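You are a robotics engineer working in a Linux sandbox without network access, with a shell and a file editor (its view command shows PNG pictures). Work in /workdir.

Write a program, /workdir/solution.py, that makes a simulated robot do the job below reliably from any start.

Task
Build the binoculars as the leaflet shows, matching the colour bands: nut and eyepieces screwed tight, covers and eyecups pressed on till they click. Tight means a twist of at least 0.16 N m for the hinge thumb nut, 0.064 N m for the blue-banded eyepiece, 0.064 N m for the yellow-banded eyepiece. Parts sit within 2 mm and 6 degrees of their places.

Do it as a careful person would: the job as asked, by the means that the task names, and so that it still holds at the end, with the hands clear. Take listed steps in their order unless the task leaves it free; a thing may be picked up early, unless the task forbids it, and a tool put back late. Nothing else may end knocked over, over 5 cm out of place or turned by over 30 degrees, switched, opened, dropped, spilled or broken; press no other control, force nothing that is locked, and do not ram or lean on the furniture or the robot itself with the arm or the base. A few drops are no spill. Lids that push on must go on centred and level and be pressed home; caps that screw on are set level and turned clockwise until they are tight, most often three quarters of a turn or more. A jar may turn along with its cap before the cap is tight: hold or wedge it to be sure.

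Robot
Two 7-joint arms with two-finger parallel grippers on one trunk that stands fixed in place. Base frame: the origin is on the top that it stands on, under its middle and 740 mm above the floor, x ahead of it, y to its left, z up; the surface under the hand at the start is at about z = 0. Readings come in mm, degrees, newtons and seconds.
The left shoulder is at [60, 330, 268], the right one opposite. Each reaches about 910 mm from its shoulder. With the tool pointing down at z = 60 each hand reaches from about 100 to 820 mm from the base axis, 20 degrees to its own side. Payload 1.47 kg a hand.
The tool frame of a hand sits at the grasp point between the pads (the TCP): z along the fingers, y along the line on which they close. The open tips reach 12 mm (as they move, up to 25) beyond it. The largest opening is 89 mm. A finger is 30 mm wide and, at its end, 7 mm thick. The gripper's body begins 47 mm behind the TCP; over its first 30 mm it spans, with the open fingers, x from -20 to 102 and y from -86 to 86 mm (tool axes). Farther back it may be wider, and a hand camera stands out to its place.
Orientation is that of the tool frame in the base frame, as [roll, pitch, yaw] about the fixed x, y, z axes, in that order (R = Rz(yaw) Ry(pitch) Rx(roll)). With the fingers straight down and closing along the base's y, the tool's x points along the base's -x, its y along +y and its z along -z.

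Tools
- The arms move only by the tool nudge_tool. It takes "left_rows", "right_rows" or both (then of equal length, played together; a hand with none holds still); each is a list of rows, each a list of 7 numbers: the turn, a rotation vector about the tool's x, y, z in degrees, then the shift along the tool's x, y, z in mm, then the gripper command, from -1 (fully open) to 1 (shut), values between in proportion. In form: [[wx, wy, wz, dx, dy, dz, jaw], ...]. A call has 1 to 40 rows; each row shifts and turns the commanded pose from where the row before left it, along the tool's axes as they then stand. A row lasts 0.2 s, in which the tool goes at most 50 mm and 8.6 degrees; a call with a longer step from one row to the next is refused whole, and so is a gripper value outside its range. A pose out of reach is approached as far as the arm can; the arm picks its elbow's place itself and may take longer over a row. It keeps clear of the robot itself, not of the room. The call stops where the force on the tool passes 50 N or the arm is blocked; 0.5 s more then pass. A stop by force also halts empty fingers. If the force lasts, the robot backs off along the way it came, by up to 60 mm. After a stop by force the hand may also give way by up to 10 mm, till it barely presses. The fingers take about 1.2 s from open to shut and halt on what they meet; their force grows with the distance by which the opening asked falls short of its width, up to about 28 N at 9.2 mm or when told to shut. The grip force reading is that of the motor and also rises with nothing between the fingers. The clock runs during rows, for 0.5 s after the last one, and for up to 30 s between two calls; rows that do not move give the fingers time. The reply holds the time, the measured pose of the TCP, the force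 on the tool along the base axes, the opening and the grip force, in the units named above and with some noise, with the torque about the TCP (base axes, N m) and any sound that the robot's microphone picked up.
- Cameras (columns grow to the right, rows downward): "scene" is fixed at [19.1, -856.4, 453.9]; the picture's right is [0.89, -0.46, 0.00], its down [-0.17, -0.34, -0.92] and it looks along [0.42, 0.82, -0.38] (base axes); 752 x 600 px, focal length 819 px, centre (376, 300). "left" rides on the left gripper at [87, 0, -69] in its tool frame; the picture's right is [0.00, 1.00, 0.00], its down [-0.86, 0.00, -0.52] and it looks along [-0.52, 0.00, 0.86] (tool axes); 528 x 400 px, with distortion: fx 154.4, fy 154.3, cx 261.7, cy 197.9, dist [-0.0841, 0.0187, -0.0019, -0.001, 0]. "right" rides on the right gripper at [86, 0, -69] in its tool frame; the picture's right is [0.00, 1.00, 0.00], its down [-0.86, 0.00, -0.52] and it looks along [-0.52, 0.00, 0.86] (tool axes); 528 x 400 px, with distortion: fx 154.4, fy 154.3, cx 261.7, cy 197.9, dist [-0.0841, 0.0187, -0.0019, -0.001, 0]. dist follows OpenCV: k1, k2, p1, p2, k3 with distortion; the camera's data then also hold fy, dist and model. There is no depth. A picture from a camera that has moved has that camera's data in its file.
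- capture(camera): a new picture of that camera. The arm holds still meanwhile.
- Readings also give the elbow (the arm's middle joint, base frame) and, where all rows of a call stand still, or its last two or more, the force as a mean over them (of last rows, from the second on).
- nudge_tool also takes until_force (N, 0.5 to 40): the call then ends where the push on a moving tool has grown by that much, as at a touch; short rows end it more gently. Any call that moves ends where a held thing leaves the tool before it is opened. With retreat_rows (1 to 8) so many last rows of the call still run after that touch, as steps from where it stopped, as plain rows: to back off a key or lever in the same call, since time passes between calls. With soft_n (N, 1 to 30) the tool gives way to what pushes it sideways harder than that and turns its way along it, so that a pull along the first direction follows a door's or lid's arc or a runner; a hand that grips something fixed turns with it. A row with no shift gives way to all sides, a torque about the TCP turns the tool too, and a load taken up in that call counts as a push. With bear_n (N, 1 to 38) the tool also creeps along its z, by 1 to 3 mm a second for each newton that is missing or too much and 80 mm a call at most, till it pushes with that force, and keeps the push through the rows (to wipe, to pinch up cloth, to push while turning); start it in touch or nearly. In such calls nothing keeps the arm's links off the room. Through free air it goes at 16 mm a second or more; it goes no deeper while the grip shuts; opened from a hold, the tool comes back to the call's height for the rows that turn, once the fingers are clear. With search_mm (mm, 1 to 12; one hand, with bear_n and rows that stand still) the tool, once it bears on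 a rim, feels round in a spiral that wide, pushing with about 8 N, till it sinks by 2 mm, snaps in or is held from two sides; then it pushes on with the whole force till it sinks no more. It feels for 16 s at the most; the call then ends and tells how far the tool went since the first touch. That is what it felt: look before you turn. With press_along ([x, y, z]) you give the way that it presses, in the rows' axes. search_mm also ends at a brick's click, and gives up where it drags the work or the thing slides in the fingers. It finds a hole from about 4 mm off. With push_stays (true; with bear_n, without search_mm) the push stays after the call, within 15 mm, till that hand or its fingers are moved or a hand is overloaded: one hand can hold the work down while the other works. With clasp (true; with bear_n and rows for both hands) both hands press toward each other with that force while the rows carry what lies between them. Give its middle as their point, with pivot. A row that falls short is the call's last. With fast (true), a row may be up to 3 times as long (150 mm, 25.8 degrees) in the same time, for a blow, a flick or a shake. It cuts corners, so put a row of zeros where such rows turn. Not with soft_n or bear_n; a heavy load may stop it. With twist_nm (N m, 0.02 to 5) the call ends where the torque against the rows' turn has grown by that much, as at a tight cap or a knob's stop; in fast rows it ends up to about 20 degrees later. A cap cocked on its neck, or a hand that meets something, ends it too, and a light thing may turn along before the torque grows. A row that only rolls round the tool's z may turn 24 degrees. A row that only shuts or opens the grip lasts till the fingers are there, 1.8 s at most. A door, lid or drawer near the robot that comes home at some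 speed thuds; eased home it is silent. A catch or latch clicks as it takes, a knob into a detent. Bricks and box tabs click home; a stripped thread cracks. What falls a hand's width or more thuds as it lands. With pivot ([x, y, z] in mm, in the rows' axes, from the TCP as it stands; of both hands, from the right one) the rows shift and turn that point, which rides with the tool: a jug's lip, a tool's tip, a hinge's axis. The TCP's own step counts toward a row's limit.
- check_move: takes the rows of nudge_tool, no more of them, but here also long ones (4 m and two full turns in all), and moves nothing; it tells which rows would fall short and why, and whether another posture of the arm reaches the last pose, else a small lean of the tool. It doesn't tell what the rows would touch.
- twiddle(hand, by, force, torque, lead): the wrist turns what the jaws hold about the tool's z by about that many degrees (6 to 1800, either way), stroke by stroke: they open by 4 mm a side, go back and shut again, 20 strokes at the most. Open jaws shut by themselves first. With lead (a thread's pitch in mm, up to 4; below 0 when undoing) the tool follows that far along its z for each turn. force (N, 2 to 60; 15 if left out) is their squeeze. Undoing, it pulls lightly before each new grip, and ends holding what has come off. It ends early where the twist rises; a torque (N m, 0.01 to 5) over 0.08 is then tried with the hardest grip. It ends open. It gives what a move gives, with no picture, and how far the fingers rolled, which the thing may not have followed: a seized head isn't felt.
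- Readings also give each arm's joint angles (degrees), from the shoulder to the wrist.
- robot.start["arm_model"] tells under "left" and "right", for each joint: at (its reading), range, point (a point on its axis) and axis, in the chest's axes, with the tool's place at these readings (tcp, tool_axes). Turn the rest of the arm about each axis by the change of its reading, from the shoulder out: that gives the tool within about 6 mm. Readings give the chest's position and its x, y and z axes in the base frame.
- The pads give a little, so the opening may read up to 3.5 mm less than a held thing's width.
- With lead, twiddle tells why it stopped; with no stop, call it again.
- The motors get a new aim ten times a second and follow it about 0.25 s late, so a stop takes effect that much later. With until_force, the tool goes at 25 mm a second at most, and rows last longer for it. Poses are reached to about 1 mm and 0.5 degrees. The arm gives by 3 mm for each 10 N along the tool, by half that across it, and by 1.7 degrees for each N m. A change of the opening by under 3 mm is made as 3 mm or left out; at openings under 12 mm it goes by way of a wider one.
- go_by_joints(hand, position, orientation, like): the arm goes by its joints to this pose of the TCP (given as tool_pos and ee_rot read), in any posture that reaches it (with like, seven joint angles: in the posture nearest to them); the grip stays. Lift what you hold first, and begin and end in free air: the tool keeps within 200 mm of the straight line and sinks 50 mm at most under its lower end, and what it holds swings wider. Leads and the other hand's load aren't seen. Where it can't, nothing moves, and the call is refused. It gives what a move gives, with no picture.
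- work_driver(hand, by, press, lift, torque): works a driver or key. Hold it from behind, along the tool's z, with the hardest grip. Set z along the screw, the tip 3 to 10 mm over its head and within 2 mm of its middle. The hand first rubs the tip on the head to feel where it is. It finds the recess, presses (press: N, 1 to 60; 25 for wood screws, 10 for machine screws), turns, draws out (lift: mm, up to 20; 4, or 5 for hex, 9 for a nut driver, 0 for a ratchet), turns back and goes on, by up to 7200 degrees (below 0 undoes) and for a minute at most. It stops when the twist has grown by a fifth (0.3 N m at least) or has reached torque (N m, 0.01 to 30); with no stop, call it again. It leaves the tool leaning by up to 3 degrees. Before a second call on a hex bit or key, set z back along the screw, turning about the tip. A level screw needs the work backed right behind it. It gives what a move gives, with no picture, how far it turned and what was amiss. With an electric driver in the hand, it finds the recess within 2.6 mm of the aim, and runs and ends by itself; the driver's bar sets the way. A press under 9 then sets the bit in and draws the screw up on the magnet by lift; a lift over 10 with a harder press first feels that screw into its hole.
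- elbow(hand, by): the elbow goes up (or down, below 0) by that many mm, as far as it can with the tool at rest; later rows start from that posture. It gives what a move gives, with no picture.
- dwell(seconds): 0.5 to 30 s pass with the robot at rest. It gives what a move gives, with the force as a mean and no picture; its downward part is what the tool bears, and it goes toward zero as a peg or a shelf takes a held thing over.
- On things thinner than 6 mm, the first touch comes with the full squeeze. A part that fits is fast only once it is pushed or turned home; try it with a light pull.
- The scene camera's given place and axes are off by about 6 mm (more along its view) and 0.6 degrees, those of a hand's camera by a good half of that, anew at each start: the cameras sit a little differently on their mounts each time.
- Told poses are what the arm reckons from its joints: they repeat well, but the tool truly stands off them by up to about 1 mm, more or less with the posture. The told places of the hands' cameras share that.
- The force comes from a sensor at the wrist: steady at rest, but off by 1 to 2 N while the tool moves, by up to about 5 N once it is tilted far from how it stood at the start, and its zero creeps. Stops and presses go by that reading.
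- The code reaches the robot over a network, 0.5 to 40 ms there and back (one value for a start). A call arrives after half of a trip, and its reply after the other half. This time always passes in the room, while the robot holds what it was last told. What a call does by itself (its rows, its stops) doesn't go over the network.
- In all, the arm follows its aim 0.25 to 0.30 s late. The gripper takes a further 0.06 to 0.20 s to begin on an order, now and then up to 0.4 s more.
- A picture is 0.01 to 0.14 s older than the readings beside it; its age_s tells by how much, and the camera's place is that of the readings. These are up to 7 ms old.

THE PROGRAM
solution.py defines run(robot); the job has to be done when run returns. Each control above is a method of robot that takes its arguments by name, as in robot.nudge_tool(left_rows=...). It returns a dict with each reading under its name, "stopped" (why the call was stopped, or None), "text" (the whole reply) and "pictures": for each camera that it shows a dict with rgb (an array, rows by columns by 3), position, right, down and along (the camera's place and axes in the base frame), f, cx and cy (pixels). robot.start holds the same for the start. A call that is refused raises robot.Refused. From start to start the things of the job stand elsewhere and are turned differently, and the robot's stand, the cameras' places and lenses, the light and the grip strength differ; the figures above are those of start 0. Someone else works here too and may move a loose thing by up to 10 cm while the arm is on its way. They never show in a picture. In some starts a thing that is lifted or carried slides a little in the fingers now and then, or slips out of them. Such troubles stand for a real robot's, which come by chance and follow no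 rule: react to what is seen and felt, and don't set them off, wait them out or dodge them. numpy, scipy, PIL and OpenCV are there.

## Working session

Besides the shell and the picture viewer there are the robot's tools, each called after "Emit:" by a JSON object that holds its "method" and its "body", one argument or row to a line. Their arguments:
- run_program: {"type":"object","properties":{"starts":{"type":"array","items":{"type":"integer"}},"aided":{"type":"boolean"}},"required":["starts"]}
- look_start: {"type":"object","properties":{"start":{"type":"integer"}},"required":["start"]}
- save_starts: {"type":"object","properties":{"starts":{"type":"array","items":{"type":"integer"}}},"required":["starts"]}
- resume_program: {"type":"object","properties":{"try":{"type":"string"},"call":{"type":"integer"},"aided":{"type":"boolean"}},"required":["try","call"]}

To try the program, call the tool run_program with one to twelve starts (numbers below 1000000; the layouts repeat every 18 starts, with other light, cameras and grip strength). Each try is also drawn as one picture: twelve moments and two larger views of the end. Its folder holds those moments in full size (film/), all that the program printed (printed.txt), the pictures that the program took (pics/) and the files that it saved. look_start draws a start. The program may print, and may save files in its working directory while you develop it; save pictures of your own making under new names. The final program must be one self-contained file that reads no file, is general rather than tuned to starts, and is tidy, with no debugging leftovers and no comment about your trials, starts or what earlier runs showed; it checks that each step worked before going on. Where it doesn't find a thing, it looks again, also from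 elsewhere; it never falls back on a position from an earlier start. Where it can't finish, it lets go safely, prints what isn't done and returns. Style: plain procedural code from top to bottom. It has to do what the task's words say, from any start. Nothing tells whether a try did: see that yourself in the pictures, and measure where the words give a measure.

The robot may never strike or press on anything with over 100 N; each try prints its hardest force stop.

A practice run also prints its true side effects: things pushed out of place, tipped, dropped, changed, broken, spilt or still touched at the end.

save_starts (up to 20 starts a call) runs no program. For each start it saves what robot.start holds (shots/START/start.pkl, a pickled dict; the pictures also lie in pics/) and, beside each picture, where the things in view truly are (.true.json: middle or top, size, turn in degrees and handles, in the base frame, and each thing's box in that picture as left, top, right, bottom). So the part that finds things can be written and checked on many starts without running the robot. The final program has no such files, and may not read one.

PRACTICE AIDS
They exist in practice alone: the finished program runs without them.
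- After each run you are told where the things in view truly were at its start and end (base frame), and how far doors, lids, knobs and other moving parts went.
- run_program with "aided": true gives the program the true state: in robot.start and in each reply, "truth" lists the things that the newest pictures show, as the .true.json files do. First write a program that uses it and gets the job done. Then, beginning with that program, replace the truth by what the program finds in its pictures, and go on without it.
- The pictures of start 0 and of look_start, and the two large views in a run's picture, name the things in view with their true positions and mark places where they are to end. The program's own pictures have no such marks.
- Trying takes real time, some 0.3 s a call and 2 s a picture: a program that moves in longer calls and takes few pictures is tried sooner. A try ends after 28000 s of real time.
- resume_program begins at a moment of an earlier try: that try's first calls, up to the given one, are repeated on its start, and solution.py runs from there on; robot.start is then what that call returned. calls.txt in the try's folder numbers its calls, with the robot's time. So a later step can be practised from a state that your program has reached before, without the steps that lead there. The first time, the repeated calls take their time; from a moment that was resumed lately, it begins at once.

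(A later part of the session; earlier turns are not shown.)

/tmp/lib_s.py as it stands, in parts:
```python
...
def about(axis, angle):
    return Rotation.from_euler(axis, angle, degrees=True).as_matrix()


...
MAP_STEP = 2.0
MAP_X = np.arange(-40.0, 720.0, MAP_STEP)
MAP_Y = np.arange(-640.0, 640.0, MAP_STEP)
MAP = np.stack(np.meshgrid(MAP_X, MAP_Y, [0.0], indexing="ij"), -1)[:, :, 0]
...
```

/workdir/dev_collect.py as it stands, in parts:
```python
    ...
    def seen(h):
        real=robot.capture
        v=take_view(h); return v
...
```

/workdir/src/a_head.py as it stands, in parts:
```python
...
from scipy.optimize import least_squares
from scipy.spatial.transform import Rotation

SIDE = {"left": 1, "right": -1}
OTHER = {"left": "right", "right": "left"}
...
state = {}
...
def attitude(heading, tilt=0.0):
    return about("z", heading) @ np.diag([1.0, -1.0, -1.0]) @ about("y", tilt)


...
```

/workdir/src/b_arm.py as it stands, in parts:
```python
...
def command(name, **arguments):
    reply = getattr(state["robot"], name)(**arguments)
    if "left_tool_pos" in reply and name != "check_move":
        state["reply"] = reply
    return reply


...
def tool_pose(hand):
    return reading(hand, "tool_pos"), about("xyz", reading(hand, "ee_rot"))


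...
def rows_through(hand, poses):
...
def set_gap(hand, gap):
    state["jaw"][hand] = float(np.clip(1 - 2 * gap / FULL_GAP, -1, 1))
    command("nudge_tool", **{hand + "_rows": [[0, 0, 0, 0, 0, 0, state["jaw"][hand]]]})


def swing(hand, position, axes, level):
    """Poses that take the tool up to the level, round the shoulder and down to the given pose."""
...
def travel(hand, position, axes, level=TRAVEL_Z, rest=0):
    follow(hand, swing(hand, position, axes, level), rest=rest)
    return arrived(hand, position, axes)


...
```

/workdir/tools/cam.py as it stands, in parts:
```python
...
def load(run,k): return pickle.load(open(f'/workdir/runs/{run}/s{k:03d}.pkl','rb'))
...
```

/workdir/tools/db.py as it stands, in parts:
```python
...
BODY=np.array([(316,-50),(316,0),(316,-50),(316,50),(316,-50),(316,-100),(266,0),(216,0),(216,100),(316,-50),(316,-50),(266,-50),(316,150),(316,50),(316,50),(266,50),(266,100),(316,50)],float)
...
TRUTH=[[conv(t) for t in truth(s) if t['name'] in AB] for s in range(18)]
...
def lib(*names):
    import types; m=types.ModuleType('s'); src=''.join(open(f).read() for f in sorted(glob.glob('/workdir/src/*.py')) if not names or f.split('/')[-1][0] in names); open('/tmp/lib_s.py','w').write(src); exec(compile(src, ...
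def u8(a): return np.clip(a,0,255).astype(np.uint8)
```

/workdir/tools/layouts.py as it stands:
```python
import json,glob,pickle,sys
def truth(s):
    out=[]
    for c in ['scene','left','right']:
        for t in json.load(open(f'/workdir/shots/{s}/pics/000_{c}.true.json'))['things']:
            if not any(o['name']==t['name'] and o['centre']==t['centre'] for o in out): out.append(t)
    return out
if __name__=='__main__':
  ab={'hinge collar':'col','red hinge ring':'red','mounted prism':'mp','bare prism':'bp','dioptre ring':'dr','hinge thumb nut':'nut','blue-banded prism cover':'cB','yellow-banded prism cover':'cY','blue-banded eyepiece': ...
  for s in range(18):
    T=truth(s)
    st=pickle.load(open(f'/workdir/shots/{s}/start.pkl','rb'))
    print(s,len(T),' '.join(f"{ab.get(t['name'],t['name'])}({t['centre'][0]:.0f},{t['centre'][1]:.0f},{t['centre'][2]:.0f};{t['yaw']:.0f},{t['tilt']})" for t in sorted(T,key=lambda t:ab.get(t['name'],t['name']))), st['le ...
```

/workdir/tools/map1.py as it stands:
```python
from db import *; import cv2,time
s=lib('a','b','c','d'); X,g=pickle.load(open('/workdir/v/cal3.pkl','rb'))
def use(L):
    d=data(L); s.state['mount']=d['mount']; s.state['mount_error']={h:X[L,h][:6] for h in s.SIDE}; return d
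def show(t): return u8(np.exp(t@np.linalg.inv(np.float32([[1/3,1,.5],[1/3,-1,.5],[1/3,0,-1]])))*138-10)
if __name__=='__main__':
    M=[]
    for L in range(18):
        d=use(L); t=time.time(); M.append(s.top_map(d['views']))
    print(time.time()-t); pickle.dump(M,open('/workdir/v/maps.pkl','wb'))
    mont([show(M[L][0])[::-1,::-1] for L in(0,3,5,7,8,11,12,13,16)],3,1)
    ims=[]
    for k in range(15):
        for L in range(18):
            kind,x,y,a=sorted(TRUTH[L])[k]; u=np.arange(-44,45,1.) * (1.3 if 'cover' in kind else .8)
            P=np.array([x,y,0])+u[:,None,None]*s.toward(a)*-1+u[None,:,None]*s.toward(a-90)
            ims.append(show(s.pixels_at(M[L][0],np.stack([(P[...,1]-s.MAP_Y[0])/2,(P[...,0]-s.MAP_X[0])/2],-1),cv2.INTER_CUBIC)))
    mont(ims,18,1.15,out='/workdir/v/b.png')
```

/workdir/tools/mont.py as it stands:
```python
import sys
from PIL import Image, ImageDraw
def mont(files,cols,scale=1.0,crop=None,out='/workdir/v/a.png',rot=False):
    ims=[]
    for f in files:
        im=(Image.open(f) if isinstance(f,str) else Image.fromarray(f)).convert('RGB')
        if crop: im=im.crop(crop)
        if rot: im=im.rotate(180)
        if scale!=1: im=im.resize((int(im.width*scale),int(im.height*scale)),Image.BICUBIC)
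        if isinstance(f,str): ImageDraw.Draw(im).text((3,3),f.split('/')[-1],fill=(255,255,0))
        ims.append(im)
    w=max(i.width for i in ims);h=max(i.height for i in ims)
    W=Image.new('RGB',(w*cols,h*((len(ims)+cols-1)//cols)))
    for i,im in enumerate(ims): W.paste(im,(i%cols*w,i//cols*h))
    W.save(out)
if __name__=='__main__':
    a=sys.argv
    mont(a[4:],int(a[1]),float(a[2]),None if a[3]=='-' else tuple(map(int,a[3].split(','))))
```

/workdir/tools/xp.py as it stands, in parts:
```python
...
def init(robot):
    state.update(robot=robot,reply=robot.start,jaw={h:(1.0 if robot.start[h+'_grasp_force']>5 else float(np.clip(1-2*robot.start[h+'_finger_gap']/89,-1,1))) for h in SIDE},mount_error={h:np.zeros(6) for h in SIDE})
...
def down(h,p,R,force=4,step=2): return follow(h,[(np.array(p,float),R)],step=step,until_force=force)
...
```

View /workdir/v/a.png

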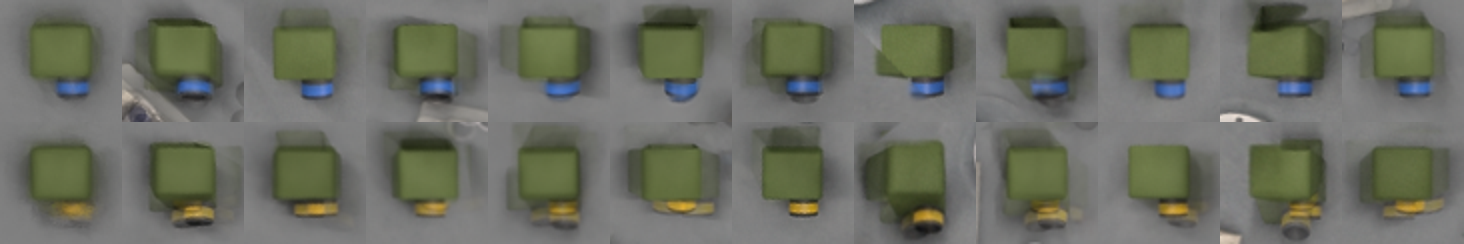

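```bash
cd /workdir; cat > src/e_find.py <<'EOF'


# ---------------------------------------------------------------- finding the parts on the map

BLACK, OLIVE, BLUE, YELLOW = (-1.1, 0, 0), (-0.33, -0.1, 0.4), (-0.2, -0.27, -0.5), (-0.17, 0.18, 0.85)
# Patches as they show on the map, later ones over earlier ones: a tone and a radius or (x0, x1, y0, y1).
LOOKS = {
    "collar": [((-0.15, 0.24, 0.9), 9.5), ((-1.0, 0.24, 0.8), 4.5)],
    "red ring": [((-0.2, 0.9, 0.52), 14.5), ((-0.95, 0.7, 0.4), 4.5)],
    "nut": [((0.52, 0, 0), 11.5)],
    "mounted prism": [((-0.62, 0.03, 0.05), (-23, 23, -12.5, 12.5))],
    "bare prism": [((-0.3, 0, 0), (-18, 18, -13, 13))],
    "blue cover": [(OLIVE, (-39, 19, -31, 31)), (BLUE, (22, 33, -4, 27))],
    "yellow cover": [(OLIVE, (-39, 19, -31, 31)), (YELLOW, (22, 33, -4, 27))],
    "blue eyepiece": [(BLACK, (-19, 19, -12, 12)), (BLUE, (2, 12, -12, 12))],
    "yellow eyepiece": [(BLACK, (-19, 19, -12, 12)), (YELLOW, (2, 12, -12, 12))],
    "dioptre ring": [((0.5, 0, 0), 17), ((-0.35, 0, 0), 12)],
    "eyecup": [((-1.3, 0, 0), 18.5), ((-0.57, 0, 0), 9)],
}
LOW_MAP, HIGH_MAP = 9.0, 46.0
PLATE = (-45, 46, -100, 100)


def outside(shape, points):
    """How far the points lie outside a disc (a radius) or a rectangle (x0, x1, y0, y1)."""
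    x, y = points[..., 0], points[..., 1]
    if np.isscalar(shape):
        return np.hypot(x, y) - shape
    return np.max([shape[0] - x, x - shape[1], shape[2] - y, y - shape[3]], axis=0)


def footprint(part, points):
    local = (points - part["place"]) @ about("z", part["heading"])
    return np.min([outside(shape, local) for _, shape in LOOKS[part["kind"]]], axis=0)


def find_body(lightness):
    """The place of the body's bright stand plate, with the dark body on its middle."""
    cells = np.stack(np.meshgrid(np.arange(-26, 27), np.arange(-53, 54), indexing="ij"), -1) * MAP_STEP
    beyond = outside((-44, 44, -98, 98), cells)
    zones = ((1, (beyond <= 0) & (beyond > -10)), (-1, beyond > 0), (-0.5, outside((-24, 24, -62, 62), cells) <= 0))
    kernel = np.float32(sum(weight * zone / zone.sum() for weight, zone in zones))
    fit = cv2.filter2D(np.clip(lightness, -0.4, 0.4), -1, kernel) * (outside((130, 500, -300, 300), MAP) < 0)
    return MAP[np.unravel_index(fit.argmax(), fit.shape)] if fit.max() > 0.25 else None


def template(kind, heading):
    """The part's tones on map cells about its middle, and the cells on which to compare them."""
    half = int(max(np.max(np.abs(shape)) for _, shape in LOOKS[kind]) * 0.75) + 7
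    cells = np.stack(np.meshgrid(*[np.arange(-half, half + 1) * MAP_STEP] * 2, indexing="ij"), -1)
    gaps = [outside(shape, cells @ about("z", heading)[:2, :2]) for _, shape in LOOKS[kind]]
    away = np.min(gaps, axis=0)
    paint = np.exp(-np.maximum(away, 0) / 7)[..., None] * [-0.22, 0, 0]
    for (tone, _), gap in zip(LOOKS[kind], gaps):
        paint += (tone - paint) / (1 + np.exp(gap / 1.1))[..., None]
    return np.float32(paint), np.float32(away < 9)


def matches(tone, kind):
    """The likely places of a kind of part; a fit of 1 is perfect and one of 0 is bare table."""
    stress = np.float32([1.0, 2.5, 1.8])
    tone = tone * stress
    power = (tone ** 2).sum(-1)
    headings = [0] if np.isscalar(LOOKS[kind][0][1]) else range(0, 180 if "prism" in kind else 360, 12)
    fits = []
    for heading in headings:
        paint, window = template(kind, heading)
        paint = paint * stress * window[..., None]
        shared = sum(cv2.filter2D(tone[..., k], -1, paint[..., k]) for k in range(3))
        fits.append(2 * shared / (cv2.filter2D(power, -1, window) + (paint ** 2).sum()))
    best, turn = np.max(fits, axis=0), np.argmax(fits, axis=0)
    peaks = np.argwhere((best == cv2.dilate(best, np.ones((11, 11)))) & (best > 0.5))
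    return [{"kind": kind, "fit": best[i, j], "place": MAP[i, j], "heading": headings[turn[i, j]]} for i, j in peaks]


def find_parts(maps, body, wanted):
    """The best match on the maps for each entry in the list of wanted kinds, as far as they are seen."""
    free = (outside(PLATE, MAP - body) > 0)[..., None]
    found, wanted = [], list(wanted)
    likely = [part for kind in set(wanted) for part in matches(maps[HIGH_MAP if "cover" in kind else LOW_MAP] * free, kind)]
    for part in sorted(likely, key=lambda part: -part["fit"]):
        if part["kind"] in wanted and all(footprint(other, part["place"]) > 7 for other in found):
            wanted.remove(part["kind"])
            found.append(part)
    return found, likely
EOF
cat > tools/det3.py <<'EOF'
from map1 import *
s=lib('a','b','c','d','e'); M=pickle.load(open('/workdir/v/maps.pkl','rb')); H=pickle.load(open('/workdir/v/maps46.pkl','rb')); E={}
for L in range(18):
    t=time.time(); B=s.find_body(M[L][0][...,0]); F,lk=s.find_parts({9.:M[L][0],46.:H[L][0]},B,[t[0] for t in TRUTH[L]]); out=[]
    for kind,x,y,a in TRUTH[L]:
        c=[p for p in F if p['kind']==kind and np.hypot(*(p['place'][:2]-[x,y]))<12]
        if not c: out.append(('MISS',kind,x,y,[(p['kind'],round(float(p['fit']),2)) for p in lk if np.hypot(*(p['place'][:2]-[x,y]))<12])); continue
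        p=c[0]; m=180 if 'prism' in kind else 360
        E.setdefault(kind,[]).append((p['fit'],np.hypot(*(p['place'][:2]-[x,y])),abs((p['heading']-a+m/2)%m-m/2),max([q['fit'] for q in lk if q['kind']==kind and all(np.hypot(*(q['place'][:2]-t[1:3]))>25 for t in TRUTH[L])]+[0]),max([q['fit'] for q in lk if q['kind']!=kind and np.hypot(*(q['place'][:2]-[x,y]))<12]+[0])-p['fit']))
    print(L,B[:2]-BODY[L],out,[(p['kind'],p['place'][:2],round(float(p['fit']),2)) for p in F if not any(p['kind']==t[0] and np.hypot(*(p['place'][:2]-t[1:3]))<12 for t in TRUTH[L])],round(time.time()-t))
for k,v in E.items(): v=np.array(v); print(f'{k:16s} fit',np.percentile(v[:,0],[0,10,50]),'err',np.percentile(v[:,1],[50,100]),'ang',np.percentile(v[:,2],[50,90,100]),'false',v[:,3].max().round(2),'conf',v[:,4].max().round(2))
EOF
cd tools; python3 det3.py
```

```text
0 [0. 0.] [] [] 6
1 [2. 0.] [('MISS', 'mounted prism', 230.0, 337.0, [('blue eyepiece', 0.63), ('eyecup', 0.66), ('yellow eyepiece', 0.58), ('mounted prism', 0.84)])] [('mounted prism', array([46., -4.]), 0.9)] 6
2 [2. 0.] [] [] 5
3 [2. 2.] [] [] 5
4 [2. 0.] [] [] 5
5 [2. 0.] [('MISS', 'mounted prism', 523.0, 179.0, [('blue eyepiece', 0.74), ('eyecup', 0.77), ('eyecup', 0.75), ('yellow eyepiece', 0.67), ('mounted prism', 0.87)])] [('mounted prism', array([46.,  2.]), 0.9)] 5
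6 [0. 0.] [] [] 6
7 [2. 0.] [('MISS', 'mounted prism', 283.0, 15.0, [('blue eyepiece', 0.61), ('eyecup', 0.66), ('yellow eyepiece', 0.57), ('bare prism', 0.82), ('mounted prism', 0.86)])] [('mounted prism', array([50., -4.]), 0.88)] 6
8 [0. 0.] [] [] 6
9 [0. 0.] [('MISS', 'mounted prism', 179.0, -100.0, [('blue eyepiece', 0.64), ('eyecup', 0.61), ('yellow eyepiece', 0.61), ('mounted prism', 0.81)])] [('mounted prism', array([46.,  0.]), 0.9)] 6
10 [2. 0.] [('MISS', 'mounted prism', 277.0, -208.0, [('blue eyepiece', 0.65), ('eyecup', 0.65), ('yellow eyepiece', 0.6), ('mounted prism', 0.88)]), ('MISS', 'bare prism', 493.0, -209.0, [('bare prism', 0.81)])] [('mounted prism', array([46., -2.]), 0.89), ('bare prism', array([ 36., -34.]), 0.83)] 6
11 [0. 0.] [] [] 6
12 [0. 2.] [] [] 6
13 [2. 0.] [('MISS', 'mounted prism', 368.0, 176.0, [('blue eyepiece', 0.6), ('eyecup', 0.6), ('yellow eyepiece', 0.55), ('mounted prism', 0.82)])] [('mounted prism', array([46.,  2.]), 0.89)] 6
14 [2. 0.] [('MISS', 'bare prism', 374.0, 98.0, [('bare prism', 0.82), ('mounted prism', 0.57)])] [('bare prism', array([ 36., -36.]), 0.82)] 6
15 [0. 0.] [] [] 6
16 [0. 0.] [] [] 6
17 [2. 0.] [] [] 6
collar           fit [0.85 0.94 0.96] err [1.   2.24] ang [138.  174.5 179. ] false 0.75 conf -0.29
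red ring         fit [0.97 0.98 0.99] err [1. 2.] ang [103.5 156.  173. ] false 0.0 conf -0.97
mounted prism    fit [0.88 0.9  0.93] err [1.41 2.24] ang [2.  5.3 9. ] false 0.9 conf -0.06
bare prism       fit [0.87 0.88 0.93] err [2.   6.32] ang [ 8.5 82.7 87. ] false 0.88 conf -0.05
dioptre ring     fit [0.63 0.72 0.84] err [1. 2.] ang [106. 159. 179.] false 0.0 conf 0.04
nut              fit [0.73 0.79 0.89] err [1.   2.83] ang [ 94.  151.6 168. ] false 0.66 conf -0.73
blue cover       fit [0.85 0.86 0.92] err [1.71 5.83] ang [2.5 6.  7. ] false 0.85 conf -0.85
blue eyepiece    fit [0.85 0.91 0.93] err [ 1.41 11.18] ang [ 3.   6.3 92. ] false 0.71 conf -0.18
eyecup           fit [0.97 0.97 0.98] err [1.21 2.24] ang [ 93.5 159.  178. ] false 0.81 conf -0.19
yellow cover     fit [0.84 0.89 0.92] err [2.62 8.06] ang [ 4. 11. 12.] false 0.82 conf -0.11
yellow eyepiece  fit [0.84 0.88 0.9 ] err [1.71 4.12] ang [3. 6. 6.] false 0.72 conf -0.13
```

```bash
cd /workdir/tools; cat > det4.py <<'EOF'
from map1 import *
M=pickle.load(open('/workdir/v/maps.pkl','rb'))
ims=[]
for L in(1,5,7,8,12,14):
    im=show(M[L][0]).copy(); im[M[L][1]<2e-4]//=2
    for c,r in(((0,0),62),((60,330),80),((60,-330),80)): cv2.circle(im,(int((c[1]+640)/2),int((c[0]+40)/2)),r//2,(255,0,0),1)
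    ims.append(im[::-1,::-1])
mont(ims,2,1.0)
EOF
python3 det4.py
```

```text
(no output)
```

View /workdir/v/a.png

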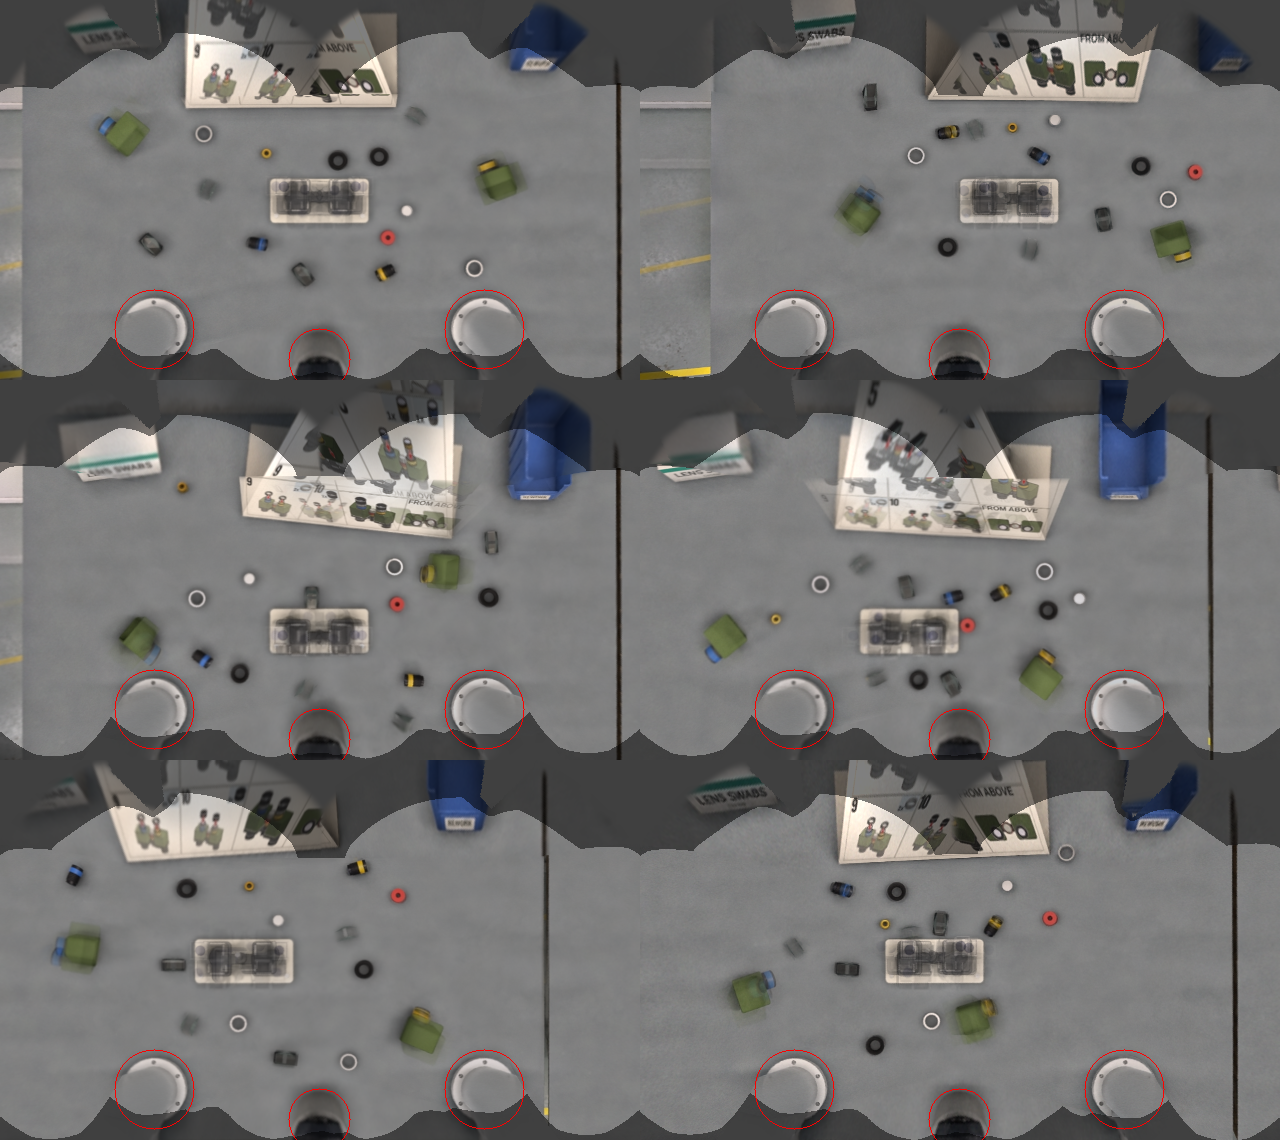

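```bash
cd /workdir; cat > e1.py <<'EOF'
def run(robot):
    init(robot); h='right'; out=[]
    p=np.array([230,-440,250.])
    for hd,gaps in((-117,(89,45,20)),(-27,(45,))):
        travel(h,p,attitude(hd),level=250,rest=2)
        for g in gaps:
            set_gap(h,g); out.append((dict(command('capture',camera='scene')['pictures']['scene']),tool_pose(h),g))
    pickle.dump(out,open('hand.pkl','wb'))
    for x,hd,tl in((430,0,65),(520,0,60),(200,0,0)):
        R=attitude(hd,tl); q=np.array([x,-360,30.]); poses=swing(h,q,R,240); rows=rows_through(h,poses[::2]+poses[-1:]); r=command('check_move',right_rows=rows); print(x,len(rows),{k:v for k,v in r.items() if 'hand' in k or k=='stopped'},r['text'][:100])
EOF
cat src/a_head.py src/b_arm.py src/c_cam.py tools/xp.py e1.py > solution.py
```

```text
(no output)
```

Emit:
{"method": "run_program", "body": {
  "starts": [1]
}}

```text
start 1: the program ran to its end; ended at 19 s after 14 calls; force stops 0; side effects: none; picture: runs/028_start1/film.png
truly, at the start (base frame, mm): hinge collar middle [411.0, 106.0, 7.0], turned -173.0 degrees; red hinge ring middle [243.0, -137.0, 5.0], turned -106.0 degrees; mounted prism middle [230.0, 337.0, 10.0], turned 45.0 degrees; bare prism middle [339.0, 224.0, 10.0], turned 158.0 degrees; dioptre ring middle [451.0, 231.0, 5.0], turned 139.0 degrees; mounted prism middle [169.0, 34.0, 10.0], turned -142.0 degrees; bare prism middle [488.0, -193.0, 10.0], turned -122.0 degrees; dioptre ring middle [182.0, -310.0, 5.0], turned 130.0 degrees; hinge thumb nut middle [297.0, -174.0, 7.0], turned 153.0 degrees; blue-banded prism cover middle [449.0, 393.0, 29.0], turned 72.0 degrees; blue-banded eyepiece middle [232.0, 123.0, 12.0], turned 79.0 degrees; rubber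 eyecup middle [405.0, -119.0, 9.0], turned -32.0 degrees; yellow-banded prism cover middle [365.0, -356.0, 29.0], turned 43.0 degrees; yellow-banded eyepiece middle [174.0, -132.0, 12.0], turned -62.0 degrees; rubber eyecup middle [397.0, -37.0, 9.0], turned 160.0 degrees; binocular body middle [316.0, 0.0, 57.0], turned -90.0 degrees
truly, at the end (base frame, mm): hinge collar middle [411.0, 106.0, 7.0], turned -173.0 degrees; red hinge ring middle [243.0, -137.0, 5.0], turned -106.0 degrees; mounted prism middle [230.0, 337.0, 10.0], turned 45.0 degrees; bare prism middle [339.0, 224.0, 10.0], turned 158.0 degrees; dioptre ring middle [451.0, 231.0, 5.0], turned 139.0 degrees; mounted prism middle [169.0, 34.0, 10.0], turned -142.0 degrees; bare prism middle [488.0, -193.0, 10.0], turned -122.0 degrees; dioptre ring middle [182.0, -310.0, 5.0], turned 130.0 degrees; hinge thumb nut middle [297.0, -174.0, 7.0], turned 153.0 degrees; blue-banded prism cover middle [449.0, 393.0, 29.0], turned 72.0 degrees; blue-banded eyepiece middle [232.0, 123.0, 12.0], turned 79.0 degrees; rubber eyecup middle [405.0, -119.0, 9.0], turned -32.0 degrees; yellow-banded prism cover middle [365.0, -356.0, 29.0], turned 43.0 degrees; yellow-banded eyepiece middle [174.0, -132.0, 12.0], turned -62.0 degrees; rubber eyecup middle [397.0, -37.0, 9.0], turned 160.0 degrees; binocular body middle [316.0, 0.0, 57.0], turned -90.0 degrees
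430 7 {'stopped': None, 'right hand would fall short': "row 6, 7 (row 6: the arm would meet the robot's body; short by 35.0 mm and 1.0 degrees; another posture of the arm reaches the last pose)"} right hand would fall short: row 6, 7 (row 6: the arm would meet the robot's body; short by 35.0 mm 
520 7 {'stopped': None} every row is in reach
200 4 {'stopped': None, 'right hand would fall short': 'row 4 (row 4: joint 2, 4 at its end (1 is at the shoulder); short by 64.0 mm and 0.0 degrees; another posture of the arm reaches the last pose)'} right hand would fall short: row 4 (row 4: joint 2, 4 at its end (1 is at the shoulder); short by 64
```

```bash
cd /workdir/tools; cat > hand1.py <<'EOF'
from db import *; import cv2
ims=[]
for k,(pic,(p,R),g) in enumerate(pickle.load(open('/workdir/runs/028_start1/hand.pkl','rb'))):
    a,z=np.meshgrid(np.arange(-125,125,.66),np.arange(-260,40,.66)); P=p+z[...,None]*R[:,2]+a[...,None]*(R[:,1] if k<3 else R[:,0])
    q=(P-pic['position'])@np.array([pic['right'],pic['down'],pic['along']]).T; uv=q[...,:2]/q[...,2:]*pic['f']+[pic['cx'],pic['cy']]
    im=u8((cv2.remap(np.asarray(pic['rgb']),uv.astype(np.float32),None,cv2.INTER_LINEAR)/255.)**.7*255)
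    for v in range(-120,121,20): im[:,int((v+125)/.66)][::3]=(255,0,0) if v%100==0 else (0,120,255)
    for v in range(-240,40,20): im[int((v+260)/.66)][::3]=(255,0,0) if v%100==0 else (0,120,255)
    ims.append(im)
mont(ims,4,1)
EOF
python3 hand1.py
```

```text
(no output)
```

View /workdir/v/a.png

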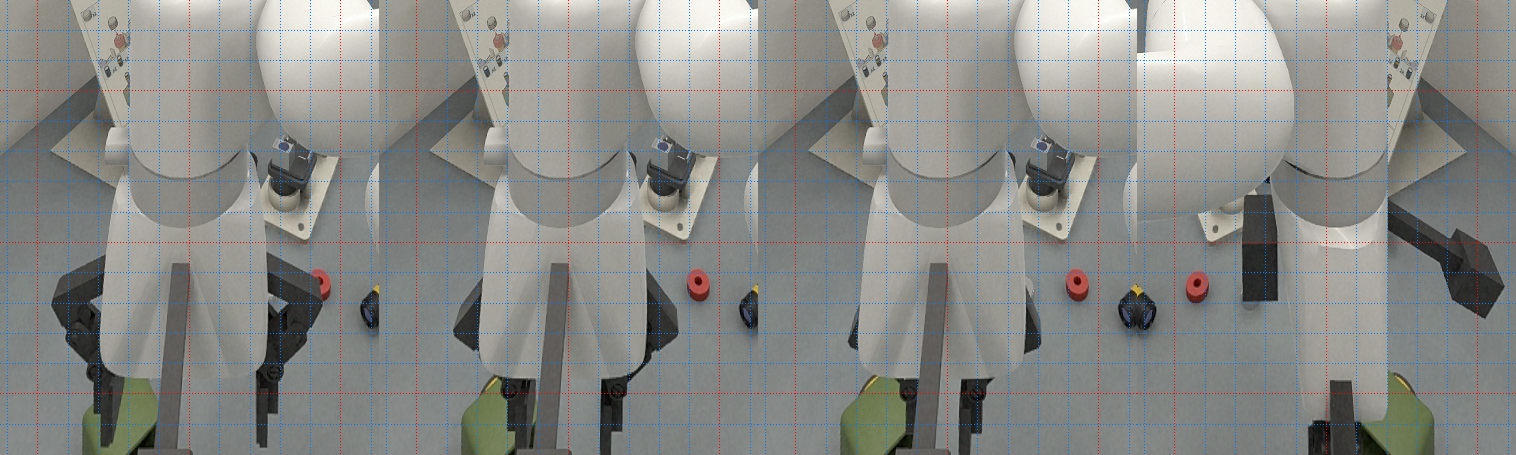

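```bash
cd /workdir
python3 - <<'EOF'
import re
f='/workdir/src/e_find.py'; t=open(f).read()
t=t[:t.index('def footprint')]+'''def find_body(lightness):'''+t[t.index('def find_body(lightness):')+len('def find_body(lightness):'):]
t=t.replace('PLATE = (-45, 46, -100, 100)\n','PLATE = (-45, 46, -100, 100)\nPILLARS = (([0, 0, 0], 60), ([60, 330, 0], 74), ([60, -330, 0], 74))\n')
t=t[:t.index('def matches')]+'''def matches(tone, kind):
    """The likely places of a kind of part; a fit of 1 is perfect and one of 0 is bare table."""
    stress = np.float32([1.0, 2.5, 1.8])
    tone = cv2.GaussianBlur(tone * stress, (0, 0), 0.8)
    power = (tone ** 2).sum(-1)
    headings = [0] if np.isscalar(LOOKS[kind][0][1]) else range(0, 180 if "prism" in kind else 360, 12)
    fits = []
    for heading in headings:
        paint, window = template(kind, heading)
        paint = cv2.GaussianBlur(paint * stress, (0, 0), 0.8) * window[..., None]
        shared = sum(cv2.filter2D(tone[..., k], -1, paint[..., k]) for k in range(3))
        fits.append(2 * shared / (cv2.filter2D(power, -1, window) + (paint ** 2).sum()))
    best, turn = np.max(fits, axis=0), np.argmax(fits, axis=0)
    peaks = np.argwhere((best == cv2.dilate(best, np.ones((11, 11)))) & (best > 0.6))
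    return [{"kind": kind, "fit": best[i, j], "place": MAP[i, j], "heading": headings[turn[i, j]],
             "lying": kind in LAID_DOWN} for i, j in peaks]


def find_parts(maps, wanted):
    """The best match on the maps for each entry in the list of wanted kinds, as far as they are seen."""
    free = (outside(PLATE, MAP - state["body"]) > 0)[..., None]
    found, wanted = [], list(wanted)
    likely = [part for kind in set(wanted) for part in matches(maps[HIGH_MAP if "cover" in kind else LOW_MAP] * free, kind)]
    for part in sorted(likely, key=lambda part: -part["fit"]):
        apart = [footprint(other, part["place"]) for other in found] + [outside(r, part["place"] - at) for at, r in PILLARS]
        if part["kind"] in wanted and min(apart) > 7:
            wanted.remove(part["kind"])
            found.append(part)
    return found


def find_furniture(tone, seen):
    """Heights of what stands on the table besides the job's things; the leaflet is the wide one that slopes up."""
    known = [footprint(part, MAP) - (26 if "cover" in part["kind"] else 9) for part in state["parts"]]
    known += [outside(PLATE, MAP - state["body"]) - 10] + [outside(r + 6, MAP - at) for at, r in PILLARS]
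    marked = ((abs(tone[..., 0]) > 0.25) | (abs(tone[..., 1:]).max(-1) > 0.14)) & (np.min(known, axis=0) > 0)
    count, labels, boxes, _ = cv2.connectedComponentsWithStats(np.uint8(marked & (seen > 2e-5)))
    heights = np.where(seen > 2e-5, 0.0, 30.0)
    for label in np.flatnonzero(boxes[1:, 4] > 250) + 1:
        cells = labels == label
        columns, front = cells.any(axis=0), MAP_X[cells.argmax(axis=0)]
        behind = columns & (MAP[..., 0] >= front)
        if front[columns].min() < state["body"][0] + 120:
            heights[cells] = 30
        elif columns.sum() * MAP_STEP < 300:
            heights[behind] = np.maximum(heights[behind], 85)
        else:
            slope, level = theilslopes(front[columns], MAP_Y[columns], method="joint")[:2]
            heights[behind] = np.clip(12 + 2.4 * (MAP[..., 0] - slope * MAP[..., 1] - level), 12, 272)[behind]
    return heights
'''
open(f,'w').write(t)
f='/workdir/src/a_head.py'; t=open(f).read(); t=t.replace('import Rotation\n','import Rotation\nfrom scipy.stats import theilslopes\n'); open(f,'w').write(t)
EOF
cat > src/d_parts.py <<'EOF'


# ---------------------------------------------------------------- the parts

# Length, width and height of each kind as it stands in the binoculars, its origin in the middle of its foot.
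SIZES = {
    "collar": (18, 18, 14), "red ring": (28, 28, 10), "nut": (24, 24, 14),
    "mounted prism": (42, 22, 20), "bare prism": (42, 20, 20),
    "blue cover": (59, 58, 71), "yellow cover": (59, 58, 71),
    "blue eyepiece": (24, 24, 36), "yellow eyepiece": (24, 24, 36),
    "dioptre ring": (34, 34, 9), "eyecup": (35, 35, 18),
}
LAID_DOWN = [kind for kind in SIZES if "cover" in kind or "eyepiece" in kind]
ON_ITS_SIDE = np.array([[0.0, 0.0, 1.0], [-1.0, 0.0, 0.0], [0.0, -1.0, 0.0]])


def is_round(part):
    return not part["lying"] and SIZES[part["kind"]][0] == SIZES[part["kind"]][1]


def extent(part):
    """A part's size on the table: along its heading, across it and upward."""
    length, width, height = SIZES[part["kind"]]
    return (height, length, width) if part["lying"] else (length, width, height)


def part_pose(part):
    """Origin and axes of a part on the table. A lying one's heading is where its top points."""
    axes = about("z", part["heading"])
    if not part["lying"]:
        return part["place"], axes
    length, _, height = extent(part)
    return part["place"] + axes @ [-length / 2, 0, height / 2], axes @ ON_ITS_SIDE


def outside(shape, points):
    """How far the points lie outside a disc (a radius) or a rectangle (x0, x1, y0, y1)."""
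    x, y = points[..., 0], points[..., 1]
    if np.isscalar(shape):
        return np.hypot(x, y) - shape
    return np.max([shape[0] - x, x - shape[1], shape[2] - y, y - shape[3]], axis=0)


def footprint(part, points):
    length, width, _ = extent(part)
    shape = length / 2 if is_round(part) else (-length / 2, length / 2, -width / 2, width / 2)
    return outside(shape, (points - part["place"]) @ about("z", part["heading"]))
EOF
python3 - <<'EOF'
f='/workdir/src/e_find.py'; t=open(f).read()
t=t[:t.index('def outside')]+t[t.index('def find_body'):]
open(f,'w').write(t)
EOF
cat > tools/det3.py <<'EOF'
from map1 import *
s=lib('a','b','c','d','e'); M=pickle.load(open('/workdir/v/maps.pkl','rb')); H=pickle.load(open('/workdir/v/maps46.pkl','rb')); E={}; OUT=[]; ims=[]
for L in range(18):
    B=s.state['body']=s.find_body(M[L][0][...,0]); F=s.state['parts']=s.find_parts({9.:M[L][0],46.:H[L][0]},[t[0] for t in TRUTH[L]]); out=[]
    for kind,x,y,a in TRUTH[L]:
        c=[p for p in F if p['kind']==kind and np.hypot(*(p['place'][:2]-[x,y]))<12]
        if not c: print(L,'MISS',kind,x,y); continue
        p=c[0]; m=180 if 'prism' in kind else 360
        E.setdefault(kind,[]).append((p['fit'],np.hypot(*(p['place'][:2]-[x,y])),abs((p['heading']-a+m/2)%m-m/2)))
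    h=s.find_furniture(*M[L]); OUT.append((B,F,h)); im=show(M[L][0]).copy(); im[...,0]=u8(im[...,0]*.6+np.sqrt(h)*12); ims.append(im[::-1,::-1])
pickle.dump(OUT,open('/workdir/v/found.pkl','wb')); mont(ims,4,.56)
for k,v in E.items(): v=np.array(v); print(f'{k:16s} fit',np.percentile(v[:,0],[0,10,50]),'err',np.percentile(v[:,1],[50,100]))
EOF
cd tools; python3 det3.py
```

```text
13 MISS mounted prism 368.0 176.0
14 MISS dioptre ring 534.0 -214.0
collar           fit [0.86 0.95 0.98] err [1.   2.24]
red ring         fit [0.98 0.99 0.99] err [1. 2.]
mounted prism    fit [0.83 0.9  0.94] err [1.41 8.6 ]
bare prism       fit [0.83 0.88 0.94] err [2.24 6.32]
dioptre ring     fit [0.66 0.74 0.86] err [1. 2.]
nut              fit [0.72 0.79 0.9 ] err [1.   2.83]
blue cover       fit [0.86 0.88 0.93] err [1.41 5.83]
blue eyepiece    fit [0.86 0.93 0.95] err [ 1.41 11.18]
eyecup           fit [0.97 0.98 0.98] err [1.21 2.24]
yellow cover     fit [0.84 0.9  0.93] err [3.08 8.06]
yellow eyepiece  fit [0.88 0.91 0.92] err [1.41 4.47]
```

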